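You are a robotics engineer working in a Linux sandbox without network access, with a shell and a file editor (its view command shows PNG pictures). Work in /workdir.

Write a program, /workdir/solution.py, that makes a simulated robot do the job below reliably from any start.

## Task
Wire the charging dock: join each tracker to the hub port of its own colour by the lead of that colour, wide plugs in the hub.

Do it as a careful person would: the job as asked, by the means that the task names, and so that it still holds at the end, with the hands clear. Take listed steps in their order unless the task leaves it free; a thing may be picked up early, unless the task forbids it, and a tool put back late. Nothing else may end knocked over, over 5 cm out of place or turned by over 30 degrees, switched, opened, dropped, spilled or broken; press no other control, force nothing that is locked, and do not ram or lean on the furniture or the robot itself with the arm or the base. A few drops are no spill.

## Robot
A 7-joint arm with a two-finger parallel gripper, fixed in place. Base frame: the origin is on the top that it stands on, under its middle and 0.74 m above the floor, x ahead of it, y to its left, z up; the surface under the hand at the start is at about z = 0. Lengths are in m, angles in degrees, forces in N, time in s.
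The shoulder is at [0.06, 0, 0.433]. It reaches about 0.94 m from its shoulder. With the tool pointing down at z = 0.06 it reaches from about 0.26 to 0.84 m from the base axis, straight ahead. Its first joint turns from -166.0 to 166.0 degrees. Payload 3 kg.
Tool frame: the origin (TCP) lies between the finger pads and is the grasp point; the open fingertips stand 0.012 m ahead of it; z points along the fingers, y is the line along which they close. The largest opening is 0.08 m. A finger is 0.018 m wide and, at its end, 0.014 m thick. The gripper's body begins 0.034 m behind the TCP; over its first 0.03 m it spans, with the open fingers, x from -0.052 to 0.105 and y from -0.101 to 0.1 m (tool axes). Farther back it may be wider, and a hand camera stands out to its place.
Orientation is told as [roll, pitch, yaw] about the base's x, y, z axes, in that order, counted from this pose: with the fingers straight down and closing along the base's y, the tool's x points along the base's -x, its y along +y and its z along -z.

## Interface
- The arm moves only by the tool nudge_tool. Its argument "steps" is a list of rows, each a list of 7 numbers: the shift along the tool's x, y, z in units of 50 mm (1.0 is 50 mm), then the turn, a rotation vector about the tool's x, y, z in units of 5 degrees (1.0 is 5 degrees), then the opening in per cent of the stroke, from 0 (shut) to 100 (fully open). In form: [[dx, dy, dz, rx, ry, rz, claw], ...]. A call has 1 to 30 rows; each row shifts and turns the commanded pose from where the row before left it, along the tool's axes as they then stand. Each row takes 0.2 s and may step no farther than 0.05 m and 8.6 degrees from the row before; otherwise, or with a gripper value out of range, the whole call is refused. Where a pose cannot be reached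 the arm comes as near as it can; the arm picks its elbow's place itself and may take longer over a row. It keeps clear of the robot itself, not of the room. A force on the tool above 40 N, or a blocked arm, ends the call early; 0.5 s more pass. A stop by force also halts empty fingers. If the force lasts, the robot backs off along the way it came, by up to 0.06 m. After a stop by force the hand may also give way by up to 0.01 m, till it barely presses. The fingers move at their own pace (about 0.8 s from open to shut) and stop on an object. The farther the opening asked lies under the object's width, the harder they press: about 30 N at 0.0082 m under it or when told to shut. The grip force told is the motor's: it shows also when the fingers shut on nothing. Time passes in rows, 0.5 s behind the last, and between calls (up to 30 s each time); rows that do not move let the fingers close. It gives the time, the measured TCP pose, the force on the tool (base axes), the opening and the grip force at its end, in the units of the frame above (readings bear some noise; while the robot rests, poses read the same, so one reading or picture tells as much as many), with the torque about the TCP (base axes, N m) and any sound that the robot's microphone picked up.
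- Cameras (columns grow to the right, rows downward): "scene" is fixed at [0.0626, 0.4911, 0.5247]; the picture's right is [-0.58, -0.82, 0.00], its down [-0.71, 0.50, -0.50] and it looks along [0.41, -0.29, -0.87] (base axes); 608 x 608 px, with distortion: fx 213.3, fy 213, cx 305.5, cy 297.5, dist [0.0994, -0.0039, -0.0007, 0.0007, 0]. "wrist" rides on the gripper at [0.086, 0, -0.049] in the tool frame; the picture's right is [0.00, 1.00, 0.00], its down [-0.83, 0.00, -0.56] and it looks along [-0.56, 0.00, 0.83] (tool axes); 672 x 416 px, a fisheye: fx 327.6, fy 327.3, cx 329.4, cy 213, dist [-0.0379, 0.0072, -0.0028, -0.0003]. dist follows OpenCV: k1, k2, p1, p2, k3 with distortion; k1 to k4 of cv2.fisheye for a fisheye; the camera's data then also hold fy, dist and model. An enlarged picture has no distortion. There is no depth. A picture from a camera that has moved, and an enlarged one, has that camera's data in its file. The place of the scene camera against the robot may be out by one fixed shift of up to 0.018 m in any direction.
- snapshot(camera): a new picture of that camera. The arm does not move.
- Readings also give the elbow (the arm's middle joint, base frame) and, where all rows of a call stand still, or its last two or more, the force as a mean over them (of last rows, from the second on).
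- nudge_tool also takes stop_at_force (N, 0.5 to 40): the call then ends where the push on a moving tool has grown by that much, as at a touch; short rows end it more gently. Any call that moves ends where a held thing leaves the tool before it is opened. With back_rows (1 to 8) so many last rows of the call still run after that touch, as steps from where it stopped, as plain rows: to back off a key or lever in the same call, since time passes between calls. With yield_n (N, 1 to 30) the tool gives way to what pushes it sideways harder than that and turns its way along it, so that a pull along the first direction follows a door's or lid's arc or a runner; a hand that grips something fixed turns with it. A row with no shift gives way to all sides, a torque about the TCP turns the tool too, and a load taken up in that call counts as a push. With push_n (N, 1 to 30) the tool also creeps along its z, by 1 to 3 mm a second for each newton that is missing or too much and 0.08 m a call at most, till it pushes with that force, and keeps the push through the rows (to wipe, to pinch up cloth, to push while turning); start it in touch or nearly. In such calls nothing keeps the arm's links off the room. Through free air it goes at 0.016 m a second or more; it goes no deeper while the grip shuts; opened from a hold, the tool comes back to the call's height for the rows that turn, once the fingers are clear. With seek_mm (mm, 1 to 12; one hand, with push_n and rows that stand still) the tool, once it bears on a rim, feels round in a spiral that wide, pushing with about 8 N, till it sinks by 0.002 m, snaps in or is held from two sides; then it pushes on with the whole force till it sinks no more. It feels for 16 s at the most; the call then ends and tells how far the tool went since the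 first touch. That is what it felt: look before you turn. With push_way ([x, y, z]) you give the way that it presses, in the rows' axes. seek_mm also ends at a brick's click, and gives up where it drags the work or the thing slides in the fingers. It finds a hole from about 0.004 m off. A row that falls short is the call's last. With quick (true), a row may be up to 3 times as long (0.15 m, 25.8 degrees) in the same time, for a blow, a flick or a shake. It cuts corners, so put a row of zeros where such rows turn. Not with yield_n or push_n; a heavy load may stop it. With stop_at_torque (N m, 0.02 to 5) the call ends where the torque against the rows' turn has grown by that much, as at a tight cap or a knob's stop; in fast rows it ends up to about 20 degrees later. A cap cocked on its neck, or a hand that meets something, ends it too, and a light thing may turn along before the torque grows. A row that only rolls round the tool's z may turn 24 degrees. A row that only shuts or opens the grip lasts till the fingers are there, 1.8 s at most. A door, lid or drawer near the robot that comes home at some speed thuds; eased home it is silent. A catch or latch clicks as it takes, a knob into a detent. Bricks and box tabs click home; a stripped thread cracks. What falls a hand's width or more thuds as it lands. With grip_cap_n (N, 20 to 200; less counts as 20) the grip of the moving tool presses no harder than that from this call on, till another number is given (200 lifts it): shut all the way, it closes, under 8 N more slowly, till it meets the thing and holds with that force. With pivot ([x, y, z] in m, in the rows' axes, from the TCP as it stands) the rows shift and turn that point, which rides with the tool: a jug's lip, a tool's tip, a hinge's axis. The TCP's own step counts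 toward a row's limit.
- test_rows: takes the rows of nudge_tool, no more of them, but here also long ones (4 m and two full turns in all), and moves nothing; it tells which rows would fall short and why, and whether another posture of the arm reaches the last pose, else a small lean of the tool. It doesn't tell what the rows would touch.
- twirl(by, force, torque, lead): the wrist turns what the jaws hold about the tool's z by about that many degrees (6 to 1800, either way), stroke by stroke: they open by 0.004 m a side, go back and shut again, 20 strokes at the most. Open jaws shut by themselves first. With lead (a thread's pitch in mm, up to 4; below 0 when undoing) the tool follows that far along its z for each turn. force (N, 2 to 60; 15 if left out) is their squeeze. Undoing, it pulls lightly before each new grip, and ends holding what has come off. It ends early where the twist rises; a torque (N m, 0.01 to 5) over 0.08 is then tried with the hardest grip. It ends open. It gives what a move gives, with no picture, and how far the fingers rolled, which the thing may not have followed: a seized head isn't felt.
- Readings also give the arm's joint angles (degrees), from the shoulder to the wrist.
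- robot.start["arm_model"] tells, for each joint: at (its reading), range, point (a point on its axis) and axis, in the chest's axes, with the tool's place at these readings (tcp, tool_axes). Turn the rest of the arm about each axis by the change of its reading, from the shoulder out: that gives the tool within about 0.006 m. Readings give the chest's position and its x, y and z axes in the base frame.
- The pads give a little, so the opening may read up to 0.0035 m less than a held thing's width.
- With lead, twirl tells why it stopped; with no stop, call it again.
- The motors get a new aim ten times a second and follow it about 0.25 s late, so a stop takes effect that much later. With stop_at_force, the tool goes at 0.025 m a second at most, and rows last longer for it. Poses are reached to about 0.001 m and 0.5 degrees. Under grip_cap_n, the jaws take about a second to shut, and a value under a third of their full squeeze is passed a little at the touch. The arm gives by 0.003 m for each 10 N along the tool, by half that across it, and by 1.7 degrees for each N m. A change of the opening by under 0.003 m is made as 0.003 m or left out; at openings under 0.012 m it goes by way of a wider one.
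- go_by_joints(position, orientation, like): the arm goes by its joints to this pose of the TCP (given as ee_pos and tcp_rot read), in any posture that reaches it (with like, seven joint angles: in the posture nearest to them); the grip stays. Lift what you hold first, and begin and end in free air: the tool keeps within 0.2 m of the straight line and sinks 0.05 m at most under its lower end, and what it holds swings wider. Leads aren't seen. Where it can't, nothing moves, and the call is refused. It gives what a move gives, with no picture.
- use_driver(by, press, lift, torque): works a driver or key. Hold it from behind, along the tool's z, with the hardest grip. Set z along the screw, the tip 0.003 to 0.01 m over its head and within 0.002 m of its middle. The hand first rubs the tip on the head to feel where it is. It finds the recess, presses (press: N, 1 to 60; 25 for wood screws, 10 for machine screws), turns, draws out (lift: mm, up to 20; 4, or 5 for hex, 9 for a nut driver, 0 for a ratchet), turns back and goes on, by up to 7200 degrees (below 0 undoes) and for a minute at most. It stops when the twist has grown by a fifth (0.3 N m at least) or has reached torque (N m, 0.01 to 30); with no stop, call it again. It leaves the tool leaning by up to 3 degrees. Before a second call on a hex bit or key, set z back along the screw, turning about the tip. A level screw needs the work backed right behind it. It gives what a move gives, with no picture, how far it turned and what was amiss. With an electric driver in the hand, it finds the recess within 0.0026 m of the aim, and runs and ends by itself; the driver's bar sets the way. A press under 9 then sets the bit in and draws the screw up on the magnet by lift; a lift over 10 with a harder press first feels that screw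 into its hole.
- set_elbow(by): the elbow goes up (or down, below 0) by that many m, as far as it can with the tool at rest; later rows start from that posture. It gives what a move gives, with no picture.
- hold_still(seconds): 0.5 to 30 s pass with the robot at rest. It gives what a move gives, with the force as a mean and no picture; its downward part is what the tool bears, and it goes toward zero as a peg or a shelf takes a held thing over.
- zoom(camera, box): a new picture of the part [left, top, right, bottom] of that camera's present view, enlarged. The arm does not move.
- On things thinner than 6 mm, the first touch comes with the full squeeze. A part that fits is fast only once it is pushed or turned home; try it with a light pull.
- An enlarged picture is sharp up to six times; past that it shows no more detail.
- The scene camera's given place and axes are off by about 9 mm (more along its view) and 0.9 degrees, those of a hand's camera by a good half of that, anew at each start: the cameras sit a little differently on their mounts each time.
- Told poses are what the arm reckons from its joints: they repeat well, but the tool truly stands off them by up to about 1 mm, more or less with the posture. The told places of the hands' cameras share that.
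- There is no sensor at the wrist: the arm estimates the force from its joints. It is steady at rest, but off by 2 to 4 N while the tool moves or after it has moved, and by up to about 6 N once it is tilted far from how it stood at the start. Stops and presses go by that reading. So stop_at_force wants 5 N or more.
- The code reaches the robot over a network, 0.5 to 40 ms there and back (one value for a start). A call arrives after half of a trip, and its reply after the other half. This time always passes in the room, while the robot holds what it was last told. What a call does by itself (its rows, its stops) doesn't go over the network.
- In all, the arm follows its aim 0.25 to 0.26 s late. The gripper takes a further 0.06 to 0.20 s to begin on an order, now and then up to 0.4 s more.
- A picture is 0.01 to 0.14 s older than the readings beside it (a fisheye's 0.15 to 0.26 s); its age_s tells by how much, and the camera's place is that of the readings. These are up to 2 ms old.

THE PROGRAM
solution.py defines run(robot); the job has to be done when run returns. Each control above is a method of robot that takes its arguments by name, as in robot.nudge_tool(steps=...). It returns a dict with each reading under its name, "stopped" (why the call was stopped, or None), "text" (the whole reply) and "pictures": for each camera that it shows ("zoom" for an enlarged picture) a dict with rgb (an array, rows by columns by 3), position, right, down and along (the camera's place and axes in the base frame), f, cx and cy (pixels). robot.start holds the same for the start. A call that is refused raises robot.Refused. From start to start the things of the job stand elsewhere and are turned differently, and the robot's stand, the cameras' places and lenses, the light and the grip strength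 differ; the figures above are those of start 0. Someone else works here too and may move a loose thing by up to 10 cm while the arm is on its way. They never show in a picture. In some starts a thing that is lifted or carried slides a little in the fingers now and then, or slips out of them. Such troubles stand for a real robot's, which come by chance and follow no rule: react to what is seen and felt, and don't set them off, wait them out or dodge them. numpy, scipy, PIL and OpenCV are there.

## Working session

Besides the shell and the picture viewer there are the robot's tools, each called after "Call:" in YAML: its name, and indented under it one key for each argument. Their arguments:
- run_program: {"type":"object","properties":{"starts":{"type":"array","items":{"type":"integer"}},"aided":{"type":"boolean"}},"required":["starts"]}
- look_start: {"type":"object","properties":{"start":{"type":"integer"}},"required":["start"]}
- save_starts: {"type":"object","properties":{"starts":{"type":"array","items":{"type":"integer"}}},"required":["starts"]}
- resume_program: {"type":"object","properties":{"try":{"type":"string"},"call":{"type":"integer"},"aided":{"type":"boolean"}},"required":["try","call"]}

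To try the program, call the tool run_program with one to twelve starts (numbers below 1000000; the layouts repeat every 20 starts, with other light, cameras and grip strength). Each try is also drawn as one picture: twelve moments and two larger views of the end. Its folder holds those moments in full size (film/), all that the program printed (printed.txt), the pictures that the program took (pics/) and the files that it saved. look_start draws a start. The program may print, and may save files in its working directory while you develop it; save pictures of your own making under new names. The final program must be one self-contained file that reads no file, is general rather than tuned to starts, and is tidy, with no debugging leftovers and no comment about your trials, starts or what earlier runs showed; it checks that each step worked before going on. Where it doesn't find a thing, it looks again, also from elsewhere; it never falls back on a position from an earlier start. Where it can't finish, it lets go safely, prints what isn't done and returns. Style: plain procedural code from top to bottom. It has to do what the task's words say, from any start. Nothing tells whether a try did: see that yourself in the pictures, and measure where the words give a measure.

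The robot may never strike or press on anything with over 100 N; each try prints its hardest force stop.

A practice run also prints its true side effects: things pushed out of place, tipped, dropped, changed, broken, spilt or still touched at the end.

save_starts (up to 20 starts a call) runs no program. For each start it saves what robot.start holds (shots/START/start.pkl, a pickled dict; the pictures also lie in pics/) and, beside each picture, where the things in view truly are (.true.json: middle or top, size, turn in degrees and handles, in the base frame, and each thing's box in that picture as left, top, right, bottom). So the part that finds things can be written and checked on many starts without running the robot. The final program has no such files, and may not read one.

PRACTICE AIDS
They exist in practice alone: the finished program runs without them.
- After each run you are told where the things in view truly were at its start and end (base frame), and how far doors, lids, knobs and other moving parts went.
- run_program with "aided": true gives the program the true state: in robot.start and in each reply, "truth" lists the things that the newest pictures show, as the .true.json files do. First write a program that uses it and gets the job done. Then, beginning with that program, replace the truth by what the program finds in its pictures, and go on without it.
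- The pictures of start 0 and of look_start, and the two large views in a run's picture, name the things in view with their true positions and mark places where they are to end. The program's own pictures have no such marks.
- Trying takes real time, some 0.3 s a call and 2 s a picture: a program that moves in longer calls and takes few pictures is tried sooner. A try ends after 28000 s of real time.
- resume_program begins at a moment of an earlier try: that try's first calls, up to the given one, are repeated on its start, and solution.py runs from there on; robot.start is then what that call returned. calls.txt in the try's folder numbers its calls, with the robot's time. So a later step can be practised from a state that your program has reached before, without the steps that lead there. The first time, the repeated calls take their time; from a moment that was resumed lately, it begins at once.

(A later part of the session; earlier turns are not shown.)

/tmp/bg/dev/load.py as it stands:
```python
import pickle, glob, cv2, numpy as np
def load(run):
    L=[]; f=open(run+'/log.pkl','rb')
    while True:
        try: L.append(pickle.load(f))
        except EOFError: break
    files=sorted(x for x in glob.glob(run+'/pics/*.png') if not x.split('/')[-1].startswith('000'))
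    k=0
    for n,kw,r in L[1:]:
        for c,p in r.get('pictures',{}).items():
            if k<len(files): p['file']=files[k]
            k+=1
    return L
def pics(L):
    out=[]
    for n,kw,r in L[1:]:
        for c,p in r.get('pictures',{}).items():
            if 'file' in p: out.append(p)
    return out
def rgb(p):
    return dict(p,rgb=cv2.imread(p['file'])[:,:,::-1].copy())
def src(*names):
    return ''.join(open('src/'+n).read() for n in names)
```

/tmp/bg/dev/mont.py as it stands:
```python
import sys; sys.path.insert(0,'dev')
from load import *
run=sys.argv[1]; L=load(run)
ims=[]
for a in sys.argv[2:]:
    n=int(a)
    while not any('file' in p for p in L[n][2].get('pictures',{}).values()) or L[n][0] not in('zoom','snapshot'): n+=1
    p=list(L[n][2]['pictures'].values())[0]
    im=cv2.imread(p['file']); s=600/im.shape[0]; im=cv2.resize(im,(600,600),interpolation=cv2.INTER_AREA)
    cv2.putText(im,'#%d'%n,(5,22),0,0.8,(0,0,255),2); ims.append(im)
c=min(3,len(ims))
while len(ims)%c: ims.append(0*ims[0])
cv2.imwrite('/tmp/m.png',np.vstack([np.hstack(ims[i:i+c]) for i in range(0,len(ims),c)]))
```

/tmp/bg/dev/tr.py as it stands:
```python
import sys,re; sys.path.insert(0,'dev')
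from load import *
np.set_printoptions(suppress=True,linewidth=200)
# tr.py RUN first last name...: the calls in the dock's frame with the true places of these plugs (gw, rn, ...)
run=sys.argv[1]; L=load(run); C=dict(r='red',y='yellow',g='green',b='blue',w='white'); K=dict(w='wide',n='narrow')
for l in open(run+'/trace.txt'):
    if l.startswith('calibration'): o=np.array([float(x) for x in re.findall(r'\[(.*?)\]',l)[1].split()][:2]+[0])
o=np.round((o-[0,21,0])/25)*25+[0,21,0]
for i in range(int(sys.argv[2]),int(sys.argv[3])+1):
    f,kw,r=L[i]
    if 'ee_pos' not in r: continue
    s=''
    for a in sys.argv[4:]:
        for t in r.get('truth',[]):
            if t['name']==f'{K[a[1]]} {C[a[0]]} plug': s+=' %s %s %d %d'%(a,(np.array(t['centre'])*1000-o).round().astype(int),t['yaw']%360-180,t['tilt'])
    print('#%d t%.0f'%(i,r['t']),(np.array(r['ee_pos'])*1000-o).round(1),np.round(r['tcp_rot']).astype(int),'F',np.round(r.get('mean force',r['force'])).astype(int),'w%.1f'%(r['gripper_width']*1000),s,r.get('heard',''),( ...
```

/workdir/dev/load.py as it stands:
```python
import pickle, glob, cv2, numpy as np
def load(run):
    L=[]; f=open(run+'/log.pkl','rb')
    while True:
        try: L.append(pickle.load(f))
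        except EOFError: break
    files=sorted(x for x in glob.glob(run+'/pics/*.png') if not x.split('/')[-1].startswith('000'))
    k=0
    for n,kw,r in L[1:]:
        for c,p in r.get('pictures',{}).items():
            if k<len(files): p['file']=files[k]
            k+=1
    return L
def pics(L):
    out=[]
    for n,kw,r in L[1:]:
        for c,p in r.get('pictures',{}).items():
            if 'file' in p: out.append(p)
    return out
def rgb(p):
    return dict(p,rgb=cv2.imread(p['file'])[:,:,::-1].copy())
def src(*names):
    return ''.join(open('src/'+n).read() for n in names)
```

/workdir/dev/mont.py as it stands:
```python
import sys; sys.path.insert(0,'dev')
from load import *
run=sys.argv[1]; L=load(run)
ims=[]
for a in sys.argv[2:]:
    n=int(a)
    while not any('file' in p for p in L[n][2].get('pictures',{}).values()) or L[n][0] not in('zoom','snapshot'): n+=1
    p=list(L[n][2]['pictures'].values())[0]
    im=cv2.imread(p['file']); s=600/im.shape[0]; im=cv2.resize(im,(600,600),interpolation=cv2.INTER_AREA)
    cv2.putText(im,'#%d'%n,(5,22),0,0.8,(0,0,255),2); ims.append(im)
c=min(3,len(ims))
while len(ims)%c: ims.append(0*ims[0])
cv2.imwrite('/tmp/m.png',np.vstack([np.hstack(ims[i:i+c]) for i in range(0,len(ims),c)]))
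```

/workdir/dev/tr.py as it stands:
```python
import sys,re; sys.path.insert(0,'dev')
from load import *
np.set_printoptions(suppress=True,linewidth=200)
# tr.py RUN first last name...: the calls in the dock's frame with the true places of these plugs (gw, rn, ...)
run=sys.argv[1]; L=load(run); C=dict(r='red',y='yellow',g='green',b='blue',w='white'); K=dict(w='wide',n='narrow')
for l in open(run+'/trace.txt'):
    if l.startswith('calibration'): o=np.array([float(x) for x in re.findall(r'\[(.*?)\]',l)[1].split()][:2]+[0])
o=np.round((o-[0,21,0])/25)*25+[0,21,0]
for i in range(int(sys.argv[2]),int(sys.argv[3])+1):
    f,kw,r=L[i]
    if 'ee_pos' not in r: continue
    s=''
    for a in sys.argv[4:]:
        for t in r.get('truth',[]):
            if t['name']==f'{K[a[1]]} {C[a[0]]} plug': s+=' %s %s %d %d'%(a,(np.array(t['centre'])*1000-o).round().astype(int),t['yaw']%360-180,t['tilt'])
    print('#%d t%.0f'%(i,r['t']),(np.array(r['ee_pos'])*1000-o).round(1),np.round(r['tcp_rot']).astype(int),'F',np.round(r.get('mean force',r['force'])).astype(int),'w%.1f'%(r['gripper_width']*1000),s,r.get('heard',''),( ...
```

View /tmp/m.png

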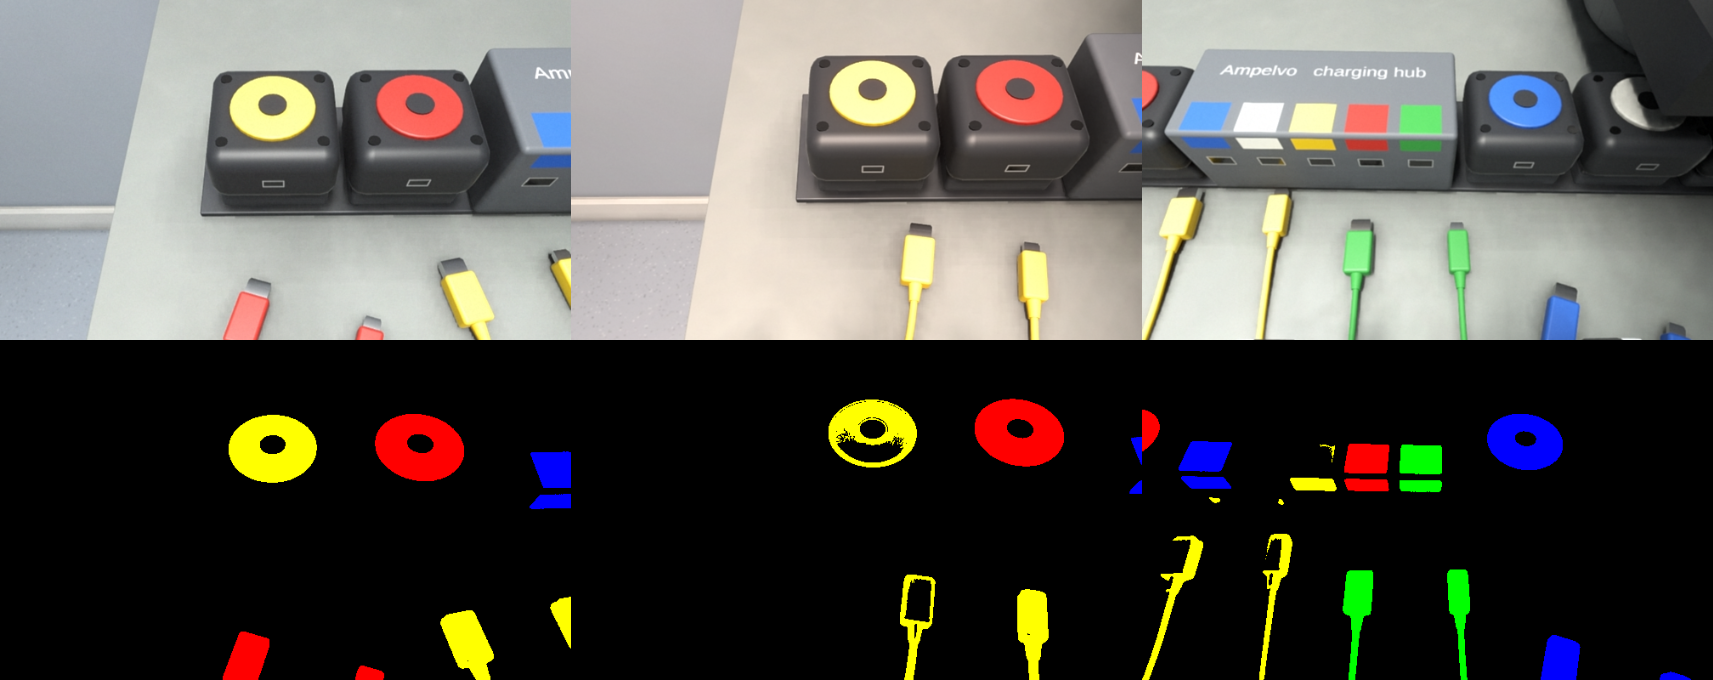

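```bash
cd /workdir; python3 dev/tr.py runs/018_start73 143 219 rn | cut -c1-170; python3 dev/mont.py runs/018_start73 152 177 194 207 347 360
```

```text
#145 t256 [ 79.2 152.2  57.4] [  0   7 117] F [0 0 1] w15.6  rn [ 88 127   5] 19 90  
#146 t259 [ 79.3 152.3  14.4] [  0   7 117] F [0 0 3] w15.6  rn [ 88 128   7] 77 101  
#147 t259 [ 80.  150.3  15. ] [  0   7 117] F [-2  0  1] w15.6  rn [ 89 127   6] 78 98  
#148 t260 [ 80.1 150.1  15.3] [  0   7 117] F [-2  0  0] w0.0  rn [ 97 129   6] 74 97  
#149 t261 [ 80.3 150.2  14.7] [  0   7 117] F [-1  1  1] w16.0  rn [ 89 126   6] 76 99  
#150 t263 [ 80.  149.9  90.6] [  0   7 117] F [1 0 0] w16.0  rn [ 89 126   5] 77 90  
#151 t265 [ 80.2 196.3 123.5] [ 0 32 90] F [ 0 -1  0] w16.0  rn [ 89 126   5] 77 90  
#154 t270 [ 62.4 131.4  57.2] [  0   7 167] F [0 0 2] w12.2  rn [ 89 126   5] 77 90  
#155 t272 [ 62.9 131.8  13.9] [  0   7 167] F [0 1 0] w12.2  rn [ 89 126   5] 77 90  
#156 t273 [ 65.3 131.3  14. ] [  0   7 167] F [0 1 0] w12.2  rn [ 89 126   5] 77 90  
#157 t274 [ 65.3 131.3  13.9] [  0   7 166] F [-1  1  0] w4.9  rn [ 89 126   5] 75 90  
#158 t276 [ 26.6 140.7  26. ] [  0   7 166] F [-1  0 -1] w4.6  rn [ 50 135  17] 76 90  
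#160 t280 [118.5  79.   90.6] [ 0  7 90] F [-1  0  0] w4.6  rn [119  55  81] 0 90  
#162 t282 [118.5  47.5  41.8] [ 0  9 90] F [0 0 0] w4.6  rn [119  23  33] 0 92  
#163 t300 [118.   43.5  44.5] [-1  9 90] F [-1  8  0] w4.6  rn [118  19  35] 0 87  
#164 t301 [119.   77.2  88.4] [ 1 10 90] F [-1  0 -1] w4.6  rn [119  52  79] 1 87  
#166 t303 [118.4  49.1  38. ] [ 2 16 89] F [ 0  1 -1] w4.6  rn [118  23  33] -1 99  
#167 t304 [117.8  47.2  39.7] [ 2 16 89] F [ 0  2 -2] w4.6  rn [118  21  35] -1 99  
#168 t306 [117.3  46.   41.4] [ 1 17 90] F [ 0 33 -3] w4.9  rn [117  21  36] 0 96  
#169 t307 [117.6  46.   41.3] [ 2 18 90] F [-1  0  0] w4.9  rn [117  21  36] 0 96  
#170 t308 [118.5  82.5  90.6] [ 1 16 89] F [ 0 -1 -2] w4.9  rn [118  58  85] 0 94  
#172 t311 [-132.1  194.4   58. ] [ 0  7 73] F [0 1 0] w4.9  rn [-139  172   48] -16 85  
#173 t314 [-132.1  194.    16.7] [ 0  7 72] F [0 0 1] w4.9  rn [-139  171    7] -16 86  row 9: the force on the tool changed by as much a
#174 t315 [-131.9  194.2   16.5] [ 0  7 72] F [0 0 2] w12.2  rn [-140  173    7] -14 88  
#175 t317 [-131.4  195.7   90.2] [ 0  7 72] F [ 0  0 -2] w11.8  rn [-138  173    7] -15 87  
#176 t318 [-132.7  235.9  122.3] [ 0 32 90] F [ 0 -2  0] w11.8  rn [-138  173    7] -15 87  
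#179 t323 [-140.5  165.    57.4] [ 0 25 76] F [0 0 1] w17.9  rn [-138  173    7] -15 87  
#180 t325 [-141.1  163.6   15. ] [ 0 25 76] F [0 0 0] w17.9  rn [-138  173    7] -15 87  
#181 t327 [-138.6  173.9   14.9] [ 0 25 76] F [-1 -1  0] w17.9  rn [-135  181    7] -14 87  
#182 t328 [-138.6  173.9   15. ] [ 0 25 76] F [-1  0  0] w11.4  rn [-137  181    6] -14 84  
#184 t334 [116.9  57.2  91.6] [ 0 25 90] F [-1 -3  0] w11.4  rn [117  65  83] 0 84  
#187 t338 [177.7 168.1  90.9] [   0   25 -148] F [ 0  2 -1] w11.4  rn [172 165  82] 121 84  
#188 t344 [262.9 219.9  91.6] [   0   25 -148] F [-2  1 -1] w11.4  rn [257 217  83] 121 84  
#189 t345 [203.4 183.3  58.7] [   0   25 -148] F [0 2 0] w11.4  rn [198 180  50] 121 84  
#190 t347 [203.5 183.7  15.4] [   0   25 -148] F [0 1 0] w11.4  rn [198 180   7] 121 84  
#191 t348 [203.6 183.7  15.4] [   0   25 -148] F [1 2 0] w15.6  rn [200 180   8] 102 85  
#192 t350 [202.  182.6  90.8] [   0   25 -148] F [ 0  2 -1] w15.6  rn [200 178   7] 51 87  
#193 t354 [186.2 219.1 123.7] [ 0 32 90] F [0 0 1] w15.6  rn [200 178   7] 51 87  
#196 t361 [208.5 183.6  57.3] [   0    7 -149] F [-1  1  0] w15.6  rn [200 178   7] 51 87  
#197 t363 [208.5 183.4  13.7] [   0    7 -149] F [ 0  0 -1] w15.6  rn [200 178   7] 51 87  
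#198 t364 [208.5 183.3  13.6] [   0    7 -149] F [ 0  0 -1] w8.4  rn [200 178   7] 34 87  
#200 t366 [205.6 142.6  90.6] [   0    7 -156] F [ 1  2 -1] w8.4  rn [196 139  84] 17 87  
#201 t372 [293.3 182.2  89.2] [   0    7 -156] F [-2  1 -2] w8.4  rn [284 179  83] 17 87  row 26: the force on the tool changed by as much 
#202 t374 [233.8 155.4  58.6] [   0    7 -156] F [ 1  1 -1] w8.4  rn [225 152  52] 17 87  
#203 t376 [233.4 154.8  13.7] [   0    7 -156] F [0 1 0] w8.4  rn [224 151   7] 17 87  
#204 t377 [233.1 154.7  13.6] [   0    7 -156] F [-1  0  0] w12.2  rn [225 151   7] 21 87  
#205 t379 [231.5 153.8  90.5] [   0    7 -156] F [ 0  1 -1] w12.2  rn [225 151   7] 21 87  
#206 t382 [202.8 188.3 123.2] [ 0 32 90] F [1 0 0] w12.2  rn [225 151   7] 21 87  
#209 t388 [225.5 150.8  57.4] [   0    7 -160] F [-1  0  0] w15.2  rn [225 151   7] 21 87  
#210 t391 [225.2 150.5  13.8] [   0    7 -160] F [ 1  1 -1] w15.2  rn [225 151   7] 21 87  
#211 t392 [225.1 150.5  13.7] [   0    7 -160] F [ 1  1 -1] w8.4  rn [225 151   7] 24 88  
#213 t394 [180.2 169.2  91.1] [   0    7 -148] F [ 0  0 -1] w8.4  rn [180 170  84] 26 87  
#214 t400 [262.5 220.2  89.2] [   0    7 -148] F [-2  0 -1] w8.4  rn [262 221  82] 28 88  row 26: the force on the tool changed by as much 
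#215 t401 [206.8 186.6  57.8] [   0    7 -148] F [0 0 0] w8.4  rn [207 187  51] 28 88  
#216 t404 [205.1 185.3  14.2] [   0    7 -148] F [0 0 0] w8.4  rn [205 186   7] 28 88  
#217 t405 [205.9 185.3  14.6] [   0    7 -148] F [0 1 0] w12.2  rn [209 187   7] 22 88  
#218 t407 [204.4 184.1  90.8] [   0    7 -148] F [-1  0  0] w12.2  rn [210 187   7] 20 88  
#219 t410 [-104.7  164.3  125.5] [ 0 31 90] F [0 0 0] w12.2  rn [210 187   7] 20 88  
```

View /tmp/m.png

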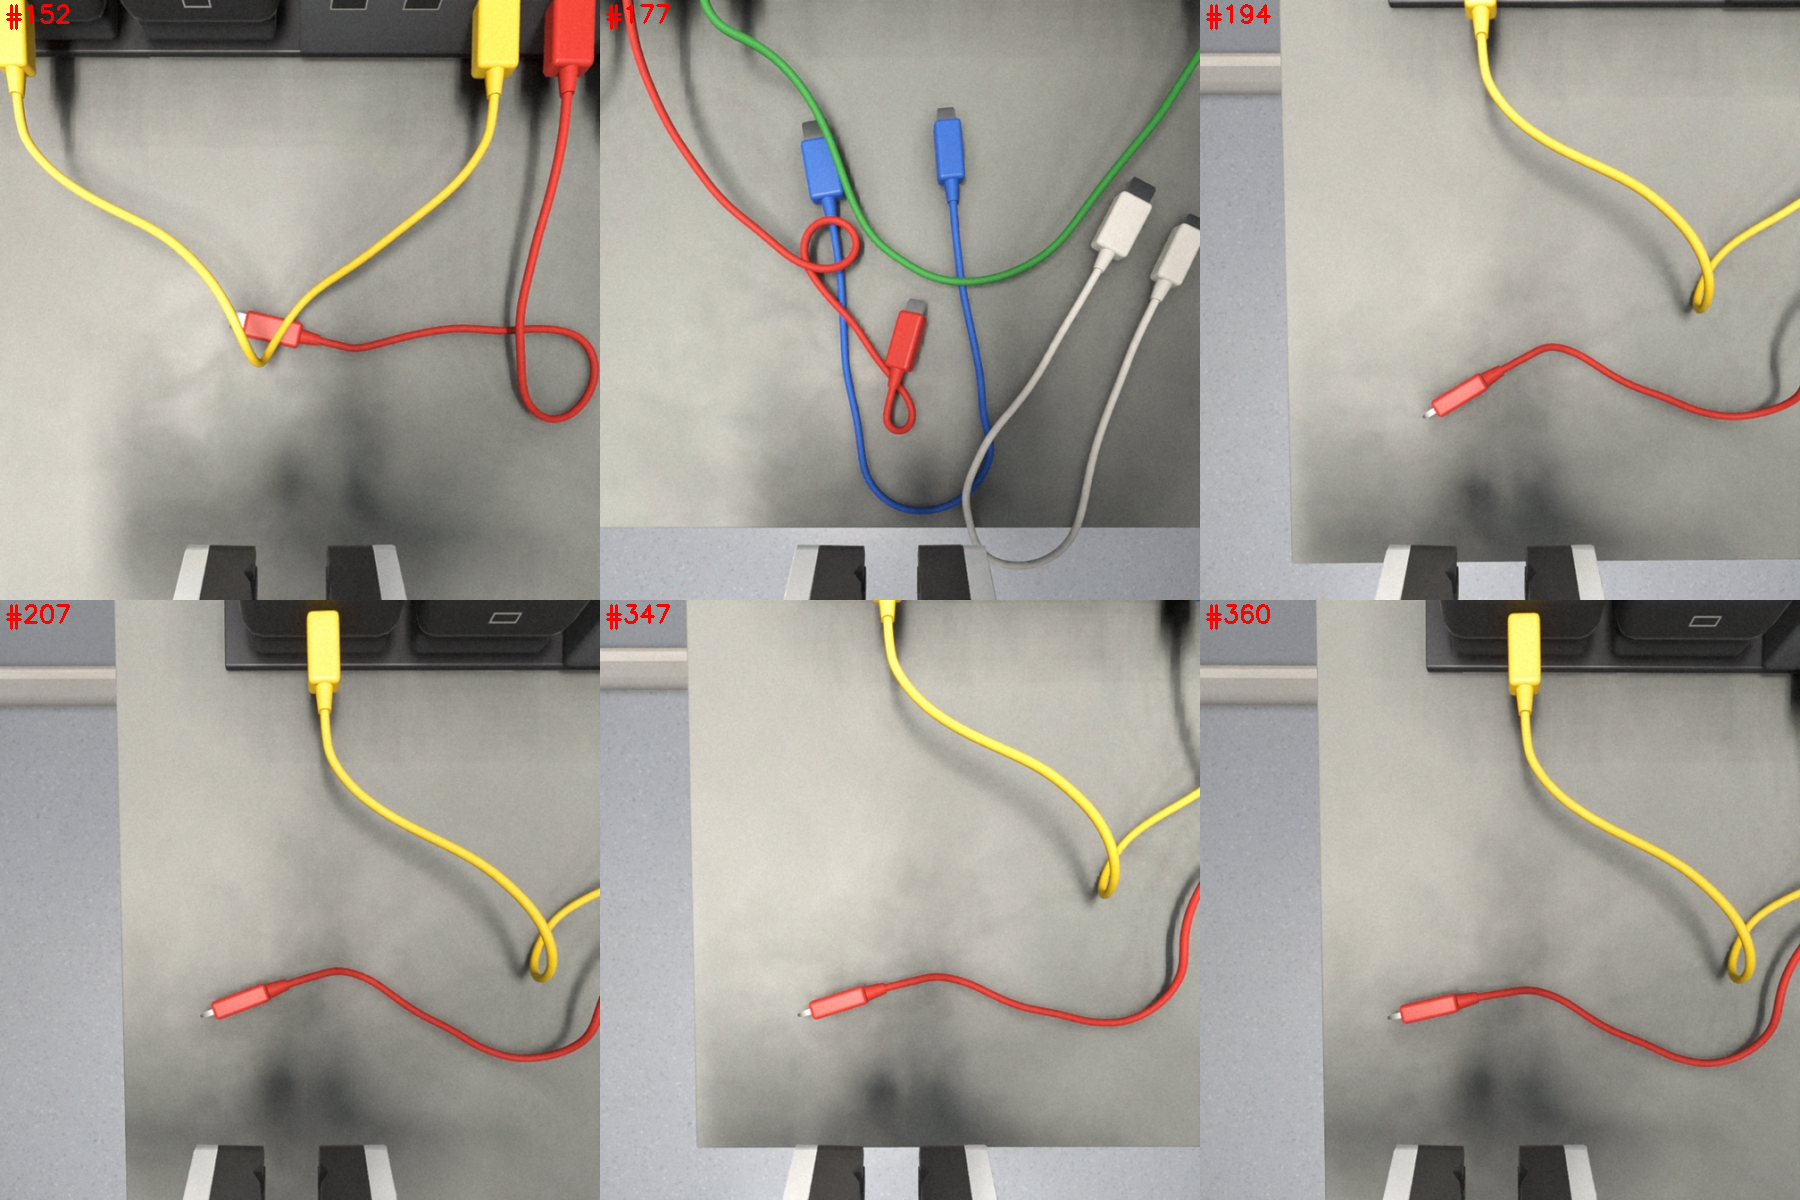

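```bash
cd /workdir; python3 dev/tr.py runs/018_start62 126 252 rn | cut -c1-150 | awk '{k=$0; sub(/.* rn /,"",k); if (k!=p || /pop|snap|limit|passed/) print; p=k}'; echo; python3 dev/tr.py runs/018_start62 184 190 bw| cut -c1-190; grep -n "#187" runs/018_start62/trace.txt | cut -c1-400; echo; python3 dev/tr.py runs/018_start65 178 190 ww | cut -c1-190;  grep -n "#183" runs/018_start65/trace.txt | cut -c1-400; python3 dev/mont.py runs/018_start62 133 148 169 184 244 254
```

```text
#126 t216 [116.9  24.7  42.5] [ 0 16 91] F [-2  0 -2] w11.4  rn [118  23  33] 0 92  
#127 t222 [117.3  16.5  43.3] [ 0 14 91] F [-2 10 -3] w11.4  rn [118  15  34] 1 89 snap row 3: it sank and bears again, or is held from t
#128 t222 [117.3  16.4  43.2] [ 0 14 91] F [-1  0 -1] w15.4  rn [118  15  34] 1 90  
#136 t236 [96.7 54.9 22.5] [ 11  14 153] F [-1  1  2] w18.4  rn [118  16  31] 0 101  row 8: the force on the tool changed by as much a
#137 t237 [96.3 54.6 88.8] [ 11  14 153] F [-2  0 -2] w18.4  rn [118  16  32] 0 96  
#142 t248 [91.4 54.9 21.2] [ 11   7 155] F [-1 -1  3] w18.3  rn [118  18  27] 1 109  row 9: the force on the tool changed by as much a
#143 t249 [82.5 56.5 20.7] [ 11   7 155] F [ 1 -3  4] w17.8  rn [114  18  26] 9 111  
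#144 t250 [81.4 58.5 21.3] [ 11   7 155] F [0 1 3] w0.0  rn [114  18  26] 10 111  
#145 t252 [81.2 57.9 22.1] [ 12   7 155] F [-2 -2  0] w17.7  rn [114  18  27] 11 110  
#153 t269 [-70.  127.1  53.4] [  0   7 147] F [-1  0 -1] w2.4  rn [113  18  27] 12 109  
#155 t271 [-68.  228.3  91.2] [  0   7 147] F [-1  0 -1] w2.4  rn [113  18  27] 13 109  
#157 t276 [-67.4 229.   16.4] [ 0  7 86] F [-1  0  3] w2.4  rn [113  18  27] 13 109  row 9: the force on the tool changed by as much a
#158 t277 [-69.2 228.7  16.1] [ 0  7 86] F [-2  0  4] w12.3  rn [113  18  27] 14 108  
#175 t306 [189.5  59.9  90.3] [ 0 14 90] F [ 0  1 -2] w11.4  rn [112  18  28] 15 108  
#178 t315 [189.   19.9  45.9] [ 0 12 91] F [-2 10 -3] w11.4  rn [112  18  28] 16 107 snap row 3: it sank and bears again, or is held from t
#179 t316 [188.9  19.9  45.8] [ 0 12 91] F [-1  0 -3] w15.4  rn [112  18  28] 16 107  
#187 t329 [-132.8   89.2   14. ] [ 0 14 91] F [-1  2 -2] w22.3  rn [112  18  28] 16 107  row 9: the force on the tool passed its limit at 
#188 t330 [-132.9   89.1   14. ] [ 0 14 91] F [-1  2 -2] w15.0  rn [112  18  28] 16 107  
#193 t345 [57.4 19.3 42.3] [ 0 15 90] F [-2  9 -2] w15.0  rn [112  18  28] 16 107 snap row 3: it sank and bears again, or is held from t
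#194 t346 [57.4 19.2 42.2] [ 0 16 90] F [-1  0 -2] w19.1  rn [112  18  28] 16 107  
#209 t373 [-118.9   19.    47.9] [ 0 14 90] F [-2 10 -2] w11.1  rn [112  18  28] 16 107 snap row 3: it sank and bears again, or is held from t
#210 t374 [-118.9   19.    48.1] [ 0 14 90] F [-2  0  0] w15.1  rn [112  18  28] 16 107  
#227 t418 [28.  39.8 40.8] [ 0 10 90] F [ 0 37 -4] w4.0  rn [112  18  28] 16 107 snap 
#228 t418 [27.9 39.8 40.8] [-1 10 90] F [ 2 11 -2] w4.0  rn [112  18  28] 16 107  

#186 t326 [-132.6   89.    56.5] [ 0 14 91] F [-2  0 -1] w22.3  bw [-132   85    5] 1 90  
#187 t329 [-132.8   89.2   14. ] [ 0 14 91] F [-1  2 -2] w22.3  bw [-132   85    5] 1 90  row 9: the force on the tool passed its limit at 
#188 t330 [-132.9   89.1   14. ] [ 0 14 91] F [-1  2 -2] w15.0  bw [-132   85    5] 1 90  
#190 t335 [57.5 58.8 89.1] [ 0 14 90] F [-2  0 -1] w15.0  bw [58 54 80] 0 90  
246:  #187 328.6 [0.1422, 0.3602, 0.014] [0.2, 14.0, 91.3] F [-1.1, 1.7, -2.2] w 0.0223 0.0 [61, 41, 9, 140, -41, 17, 19]  stopped in row 9: the force on the tool passed its limit at 40 N (the readings are from after the stop); the commanded pose is now the measured one

#179 t304 [29.8 78.8 89.7] [ 0  7 90] F [-1 -1  1] w4.3  ww [30 54 81] 0 90  
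#181 t306 [28.9 48.8 40.8] [ 0  9 90] F [ 0  0 -1] w4.3  ww [29 24 33] 0 92  
#182 t324 [28.9 40.9 41.9] [-1  9 90] F [0 7 0] w4.1  ww [29 15 34] 0 90  
#183 t326 [28.7 39.  42. ] [ 0 10 91] F [ 0  1 -1] w4.3  ww [29 14 34] 0 89 snap row 6: the force on the tool passed its limit at 
#184 t327 [28.7 39.1 41.9] [ 0 10 91] F [0 0 0] w12.2  ww [29 14 34] 0 89  
#185 t329 [28.1 41.1 90.8] [ 0 10 91] F [-2 -1  0] w12.2  ww [29 14 34] 0 89  
#186 t331 [ 31.1 120.7 132.8] [ 0 22 90] F [ 0 -2  0] w12.2  ww [29 14 34] 0 89  
#188 t334 [-310.1  143.6  128.2] [ 0 25 90] F [0 0 0] w12.2  ww [29 14 34] 0 89  
#190 t337 [-231.5   96.5  141.7] [ 0 22 90] F [ 0 -2  0] w12.2  ww [29 14 34] 0 89  
237:  #183 325.8 [0.4037, 0.31, 0.042] [-0.4, 9.9, 90.7] F [-0.4, 0.6, -0.7] w 0.0043 40.9 [39, 39, 1, 131, -30, 18, -22] snap stopped in row 6: the force on the tool passed its limit at 40 N (the readings are from after the stop); the commanded pose is now the measured one
```

View /tmp/m.png

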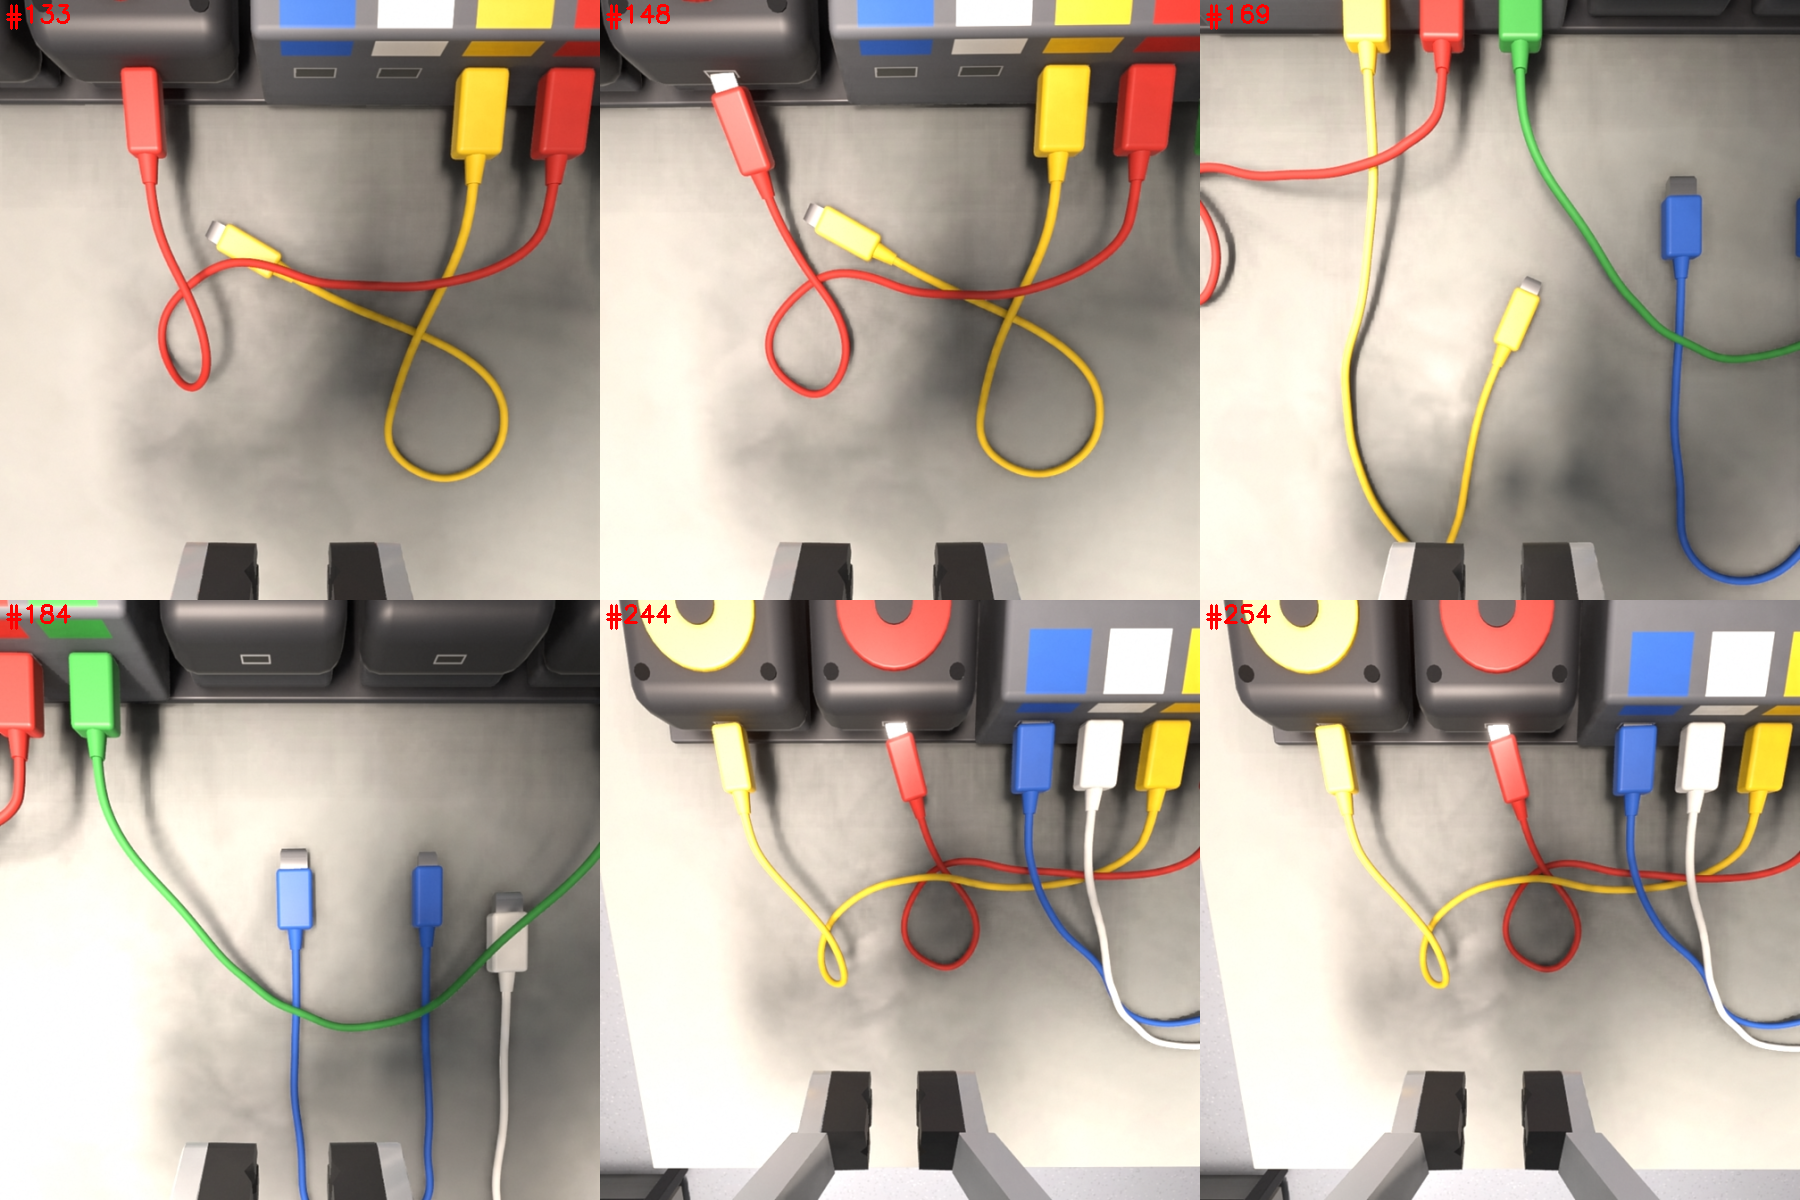

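```bash
cd /workdir; ls; wc -l src/*.py dev/*.py; cat dev/mk.sh; cat src/a_base.py src/b_arm.py
```

```text
MUJOCO_LOG.TXT
__pycache__
dev
pics
runs
shots
solution.py
src
start0
   146 src/a_base.py
   112 src/b_arm.py
   199 src/c_dock.py
   198 src/d_plugs.py
   210 src/e_bench.py
   194 src/f_grip.py
   371 src/g_run.py
    44 dev/ba0.py
    73 dev/ba1.py
    12 dev/cv.py
    17 dev/e1.py
    86 dev/e10.py
    23 dev/e2.py
     5 dev/e3.py
    11 dev/e4.py
    13 dev/e5.py
    30 dev/e6.py
    20 dev/e7.py
    11 dev/e8.py
    72 dev/e9.py
    12 dev/ex1.py
   106 dev/fake.py
     6 dev/ff.py
    20 dev/fit.py
    35 dev/harness.py
    15 dev/hub.py
    12 dev/inhand.py
    23 dev/ins.py
    23 dev/lay.py
    50 dev/lib0.py
    23 dev/load.py
    13 dev/mont.py
   129 dev/phys.py
    27 dev/pl0.py
    18 dev/pl1.py
    55 dev/rp.py
    12 dev/show.py
    55 dev/stub.py
    20 dev/sv.py
     8 dev/t1.py
    25 dev/t10.py
    29 dev/t2.py
    15 dev/t3.py
     8 dev/t4.py
    47 dev/t5.py
    25 dev/t6.py
    16 dev/t7.py
    22 dev/t8.py
    25 dev/t9.py
    19 dev/top0.py
    16 dev/tr.py
    26 dev/x0.py
     7 dev/x1.py
    16 dev/x2.py
  2805 total
#!/bin/bash
cd /workdir; cat src/[a-z]_*.py "$@" dev/harness.py > solution.py; python3 -m py_compile solution.py && wc -l solution.py
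"""Wire the charging dock: each lead joins the hub port and the tracker of its colour."""
import functools
import itertools

import cv2
import numpy as np
from scipy import ndimage
from scipy.optimize import least_squares, linear_sum_assignment
from scipy.spatial.transform import Rotation

UP = np.array([0.0, 0.0, 1.0])
COLOURS = ("red", "yellow", "green", "blue", "white")
HUES = {"red": 3.0, "yellow": 52.0, "green": 125.0, "blue": 217.0}

# The dock's build, in its own frame: x along it, y out of the ports' face, z up from the bench.
HUB_PITCH = 0.029
HUB_TOP = 0.0562
LABEL_WIDTH = 0.0222
TOP_LABEL_Y = (-0.0019, -0.0226)
FRONT_LABEL_Z = (0.0448, 0.0532)
PORT_Z = 0.034
RIMS = {"wide": (0.0139, 0.0063), "narrow": (0.0097, 0.0043)}
FIRST_TRACKER, TRACKER_PITCH = 0.118, 0.072

# The plugs' build: the body's width and thickness, the tip's lead on the body's middle, and where that middle rests.
BODY = {"wide": (0.0158, 0.009), "narrow": (0.0118, 0.009), "on edge": (0.009, 0.013)}
TIP = {"wide": 0.0225, "narrow": 0.020}
SHOULDER = -0.013
COLLAR_HOLD = SHOULDER - 0.0106
COLLAR_END = -0.0225
LYING_Z = 0.0045
SEATED_Y = 0.0147
CORD_LENGTH, CORD_STEP = 0.34, 0.004
CORD_ROOT_Y, TAUT = 0.04, 0.348

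# Once the dock is measured, all places are told in its frame. WAY leads into the ports.
WAY = np.array([0.0, -1.0, 0.0])
WAY_YAW = -np.pi / 2
NOSE_UP = np.cross(WAY, UP)
CARRY_Z = 0.09
MAP_CORNER, MAP_CELL, MAP_SHAPE = np.array([-0.42, 0.0]), 0.001, (300, 840)

# How much it matters to catch a bit of a loose cord, of a plug, or of a cord that is plugged in.
LOOSE, THICK, TIED = 0.24, 0.48, 0.6
MOST_TRIES, MOST_RESEATS, MOST_STEPS = 20, 9, 160

# The robot's build: the corner of the plate that it stands on, and its hand in the tool frame.
PLATE_CORNER = np.array([0.156, 0.221, 0.101])
FINGERTIP = 0.012
CAMERA_AT = np.array([0.0855, 0.0, -0.0495])
TOOL_DOWN = np.diag([-1.0, 1.0, -1.0])


def unit(v):
    return v / (np.linalg.norm(v, axis=-1, keepdims=True) + 1e-12)


def spin(rotvec):
    return Rotation.from_rotvec(rotvec).as_matrix()


def heading(angle):
    return np.array([np.cos(angle), np.sin(angle), 0.0])


def angle_between(a, b):
    return np.degrees(np.linalg.norm(Rotation.from_matrix(a.T @ b).as_rotvec()))


# ---------------------------------------------------------------- cameras

def make_view(picture, mount=None):
    """A picture with its camera; mount holds the shift, turn and focal error found by calibration."""
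    view = dict(picture)
    view["told_axes"] = Rotation.from_matrix(np.array([picture[k] for k in ("right", "down", "along")]).T).as_matrix()
    return mounted(view, np.zeros(7) if mount is None else mount)


def mounted(view, mount):
    told = view["told_axes"]
    return dict(view, axes=told @ spin(mount[3:6]), centre=view["position"] + told @ mount[:3],
                focal=view["f"] * (1 + mount[6]))


def lens_radius(view, tangent):
    """Distance from the picture's middle, in focal lengths, of a ray that has this tangent."""
    k = view.get("dist")
    if k is None:
        return tangent
    if view["model"] == "fisheye":
        a = np.arctan(tangent)
        return a * np.polyval([k[3], k[2], k[1], k[0], 1.0], a * a)
    return tangent * np.polyval([k[1], k[0], 1.0], tangent * tangent)


def project(view, points):
    q = (points - view["centre"]) @ view["axes"]
    xy = q[..., :2] / np.maximum(q[..., 2:], 1e-3)
    if view.get("dist") is not None:
        r = np.linalg.norm(xy, axis=-1, keepdims=True) + 1e-9
        xy = xy * lens_radius(view, r) / r
    return xy * view["focal"] + [view["cx"], view["cy"]]


def rays(view, pixels):
    xy = (np.asarray(pixels, float) - [view["cx"], view["cy"]]) / view["focal"]
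    if view.get("dist") is not None:
        tangents = np.tan(np.linspace(0, 1.3 if view["model"] == "fisheye" else 1.15, 400))
        r = np.linalg.norm(xy, axis=-1, keepdims=True) + 1e-9
        xy = xy * np.interp(r, lens_radius(view, tangents), tangents) / r
    return np.concatenate([xy, np.ones_like(xy[..., :1])], -1) @ view["axes"].T


def on_level(view, pixels, z):
    d = rays(view, pixels)
    return view["centre"] + d * (z - view["centre"][2]) / np.minimum(d[..., 2:], -1e-3)


def in_picture(view, pixels, margin=4):
    rows, columns = view["rgb"].shape[:2]
    return (pixels.min(-1) > margin) & (pixels[..., 0] < columns - margin) & (pixels[..., 1] < rows - margin)


def sample(image, pixels):
    """The picture's values at pixels of any shape (..., 2)."""
    flat = pixels.reshape(-1, 2).astype(np.float32)
    padded = np.resize(flat, (len(flat) // 1024 + 1, 1024, 2))
    values = cv2.remap(image, padded[..., 0], padded[..., 1], cv2.INTER_LINEAR, borderMode=cv2.BORDER_REPLICATE)
    return values.reshape(-1, *image.shape[2:])[:len(flat)].reshape(pixels.shape[:-1] + image.shape[2:])


def balanced(rgb):
    """The picture without its colour cast, as floats."""
    image = rgb.astype(np.float32)
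    some = image[::6, ::6].reshape(-1, 3)
    top = some.max(1)
    grey = some[(top > 50) & (top < 250) & (some.min(1) > 0.65 * top)]
    if len(grey) > 50:
        image /= np.median(grey / grey.mean(1, keepdims=True), axis=0)
    return image


def hue_masks(image, least=0.25):
    hsv = cv2.cvtColor(image, cv2.COLOR_RGB2HSV)
    strong = (hsv[..., 1] > least) & (hsv[..., 1] * hsv[..., 2] > 20)
    return {name: strong & (np.abs((hsv[..., 0] - hue + 180) % 360 - 180) < 23) for name, hue in HUES.items()}


# ---------------------------------------------------------------- the arm

def tool_axes(way, tilt, roll=0.0):
    """Fingers leaning by tilt degrees from straight down toward the level direction way, camera ahead, rolled about way."""
    t = np.radians(tilt)
    x, z = way * np.cos(t) + UP * np.sin(t), way * np.sin(t) - UP * np.cos(t)
    return spin(way * np.radians(roll)) @ np.array([x, np.cross(z, x), z]).T


def tcp_of(tip, axes):
    """The TCP's place with the fingertips' middle at tip."""
    return tip - FINGERTIP * axes[:, 2]


def note(arm, reply):
    """Keep the readings of a reply, in the frame that the arm works in."""
    arm["reply"] = reply
    arm["pos"] = (np.array(reply["ee_pos"], float) - arm["origin"]) @ arm["frame"]
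    arm["axes"] = arm["frame"].T @ Rotation.from_euler("xyz", reply["tcp_rot"], degrees=True).as_matrix() @ TOOL_DOWN
    arm["width"] = reply["gripper_width"]
    arm["popped"] |= "pop" in str(reply.get("heard", ""))
    if reply["stopped"] or "aim" not in arm:
        arm["aim"], arm["aim_axes"] = arm["pos"], arm["axes"]
    return reply


def work_from(arm, origin, frame):
    """Leave the base frame for one with this origin and these axes."""
    arm["aim"], arm["aim_axes"] = (arm["aim"] - origin) @ frame, frame.T @ arm["aim_axes"]
    arm["origin"], arm["frame"] = origin, frame
    note(arm, arm["reply"])


def leg(pos=None, axes=None, opening=None, step=0.045, rows=1):
    """One stretch of a move; what is left out stays as it is."""
    return pos, axes, opening, step, rows


def rows_of(arm, legs, most_turn):
    """The rows that run these legs, and the commanded pose and opening after each."""
    rows, aims = [], []
    pos, axes, opening = arm["aim"], arm["aim_axes"], arm["opening"]
    for to, to_axes, to_opening, step, least in legs:
        to, to_axes = pos if to is None else to, axes if to_axes is None else to_axes
        opening = opening if to_opening is None else to_opening
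        turn = Rotation.from_matrix(axes.T @ to_axes).as_rotvec()
        count = int(np.ceil(max(least, np.linalg.norm(to - pos) / step, np.degrees(np.linalg.norm(turn)) / most_turn)))
        shift = (to - pos) / count
        for _ in range(count):
            rows.append(np.r_[axes.T @ shift / 0.05, np.degrees(turn) / count / 5, opening / 0.0008].tolist())
            pos, axes = pos + shift, axes @ spin(turn / count)
            aims.append((pos, axes, opening))
    return rows, aims


def in_reach(arm, *poses):
    """Whether the arm could pass through these poses in turn."""
    rows, _ = rows_of(arm, [leg(pos, axes, step=1.0) for pos, axes in poses], 60)
    text = arm["robot"].test_rows(steps=rows)["text"]
    return "every row is in reach" in text


def move(arm, *legs, **options):
    """Run the legs, in as few calls as may be. False where the arm was stopped."""
    rows, aims = rows_of(arm, legs, 8.3)
    arm["heard"] = ""
    for first in range(0, len(rows), 30):
        arm["aim"], arm["aim_axes"], arm["opening"] = aims[min(first + 30, len(rows)) - 1]
        reply = note(arm, arm["robot"].nudge_tool(steps=rows[first:first + 30], **options))
        arm["heard"] += str(reply.get("heard", ""))
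        if reply["stopped"]:
            return False
    return True


def fly(arm, *legs):
    """A move that ends in free air, where the measured pose has to agree with the commanded one."""
    done = move(arm, *legs)
    arrived = np.linalg.norm(arm["pos"] - arm["aim"]) < 0.004 and angle_between(arm["axes"], arm["aim_axes"]) < 2.5
    share = 0.6 if arrived else 1.0
    arm["aim"] = arm["aim"] + share * (arm["pos"] - arm["aim"])
    arm["aim_axes"] = arm["aim_axes"] @ spin(share * Rotation.from_matrix(arm["aim_axes"].T @ arm["axes"]).as_rotvec())
    return done and arrived


def above(pos, z=CARRY_Z):
    return np.array([pos[0], pos[1], z])


def rise(arm):
    """The legs, if any, that bring the hand straight up to where it may travel."""
    return [leg(above(arm["aim"]), step=0.025)] if arm["aim"][2] < CARRY_Z - 0.01 else []


def look(arm, size=None, middle=(330, 208)):
    """A picture from the hand: the whole of it, or a square of that size enlarged."""
    if size is None:
        picture = arm["robot"].snapshot(camera="wrist")["pictures"]["wrist"]
    else:
        left, top = int(np.clip(middle[0] - size / 2, 0, 672 - size)), int(np.clip(middle[1] - size / 2, 0, 416 - size))
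        picture = arm["robot"].zoom(camera="wrist", box=[left, top, left + size, top + size])["pictures"]["zoom"]
    view = make_view(picture, arm["mount"])
    return dict(view, centre=(view["centre"] - arm["origin"]) @ arm["frame"], axes=arm["frame"].T @ view["axes"],
                tool=arm["pos"], tool_axes=arm["axes"])


def camera_to(arm, place, way, tilt):
    """Bring the hand's camera to that place and let the arm come to rest."""
    axes = tool_axes(way, tilt)
    return fly(arm, *rise(arm), leg(place - axes @ CAMERA_AT, axes), leg())
```

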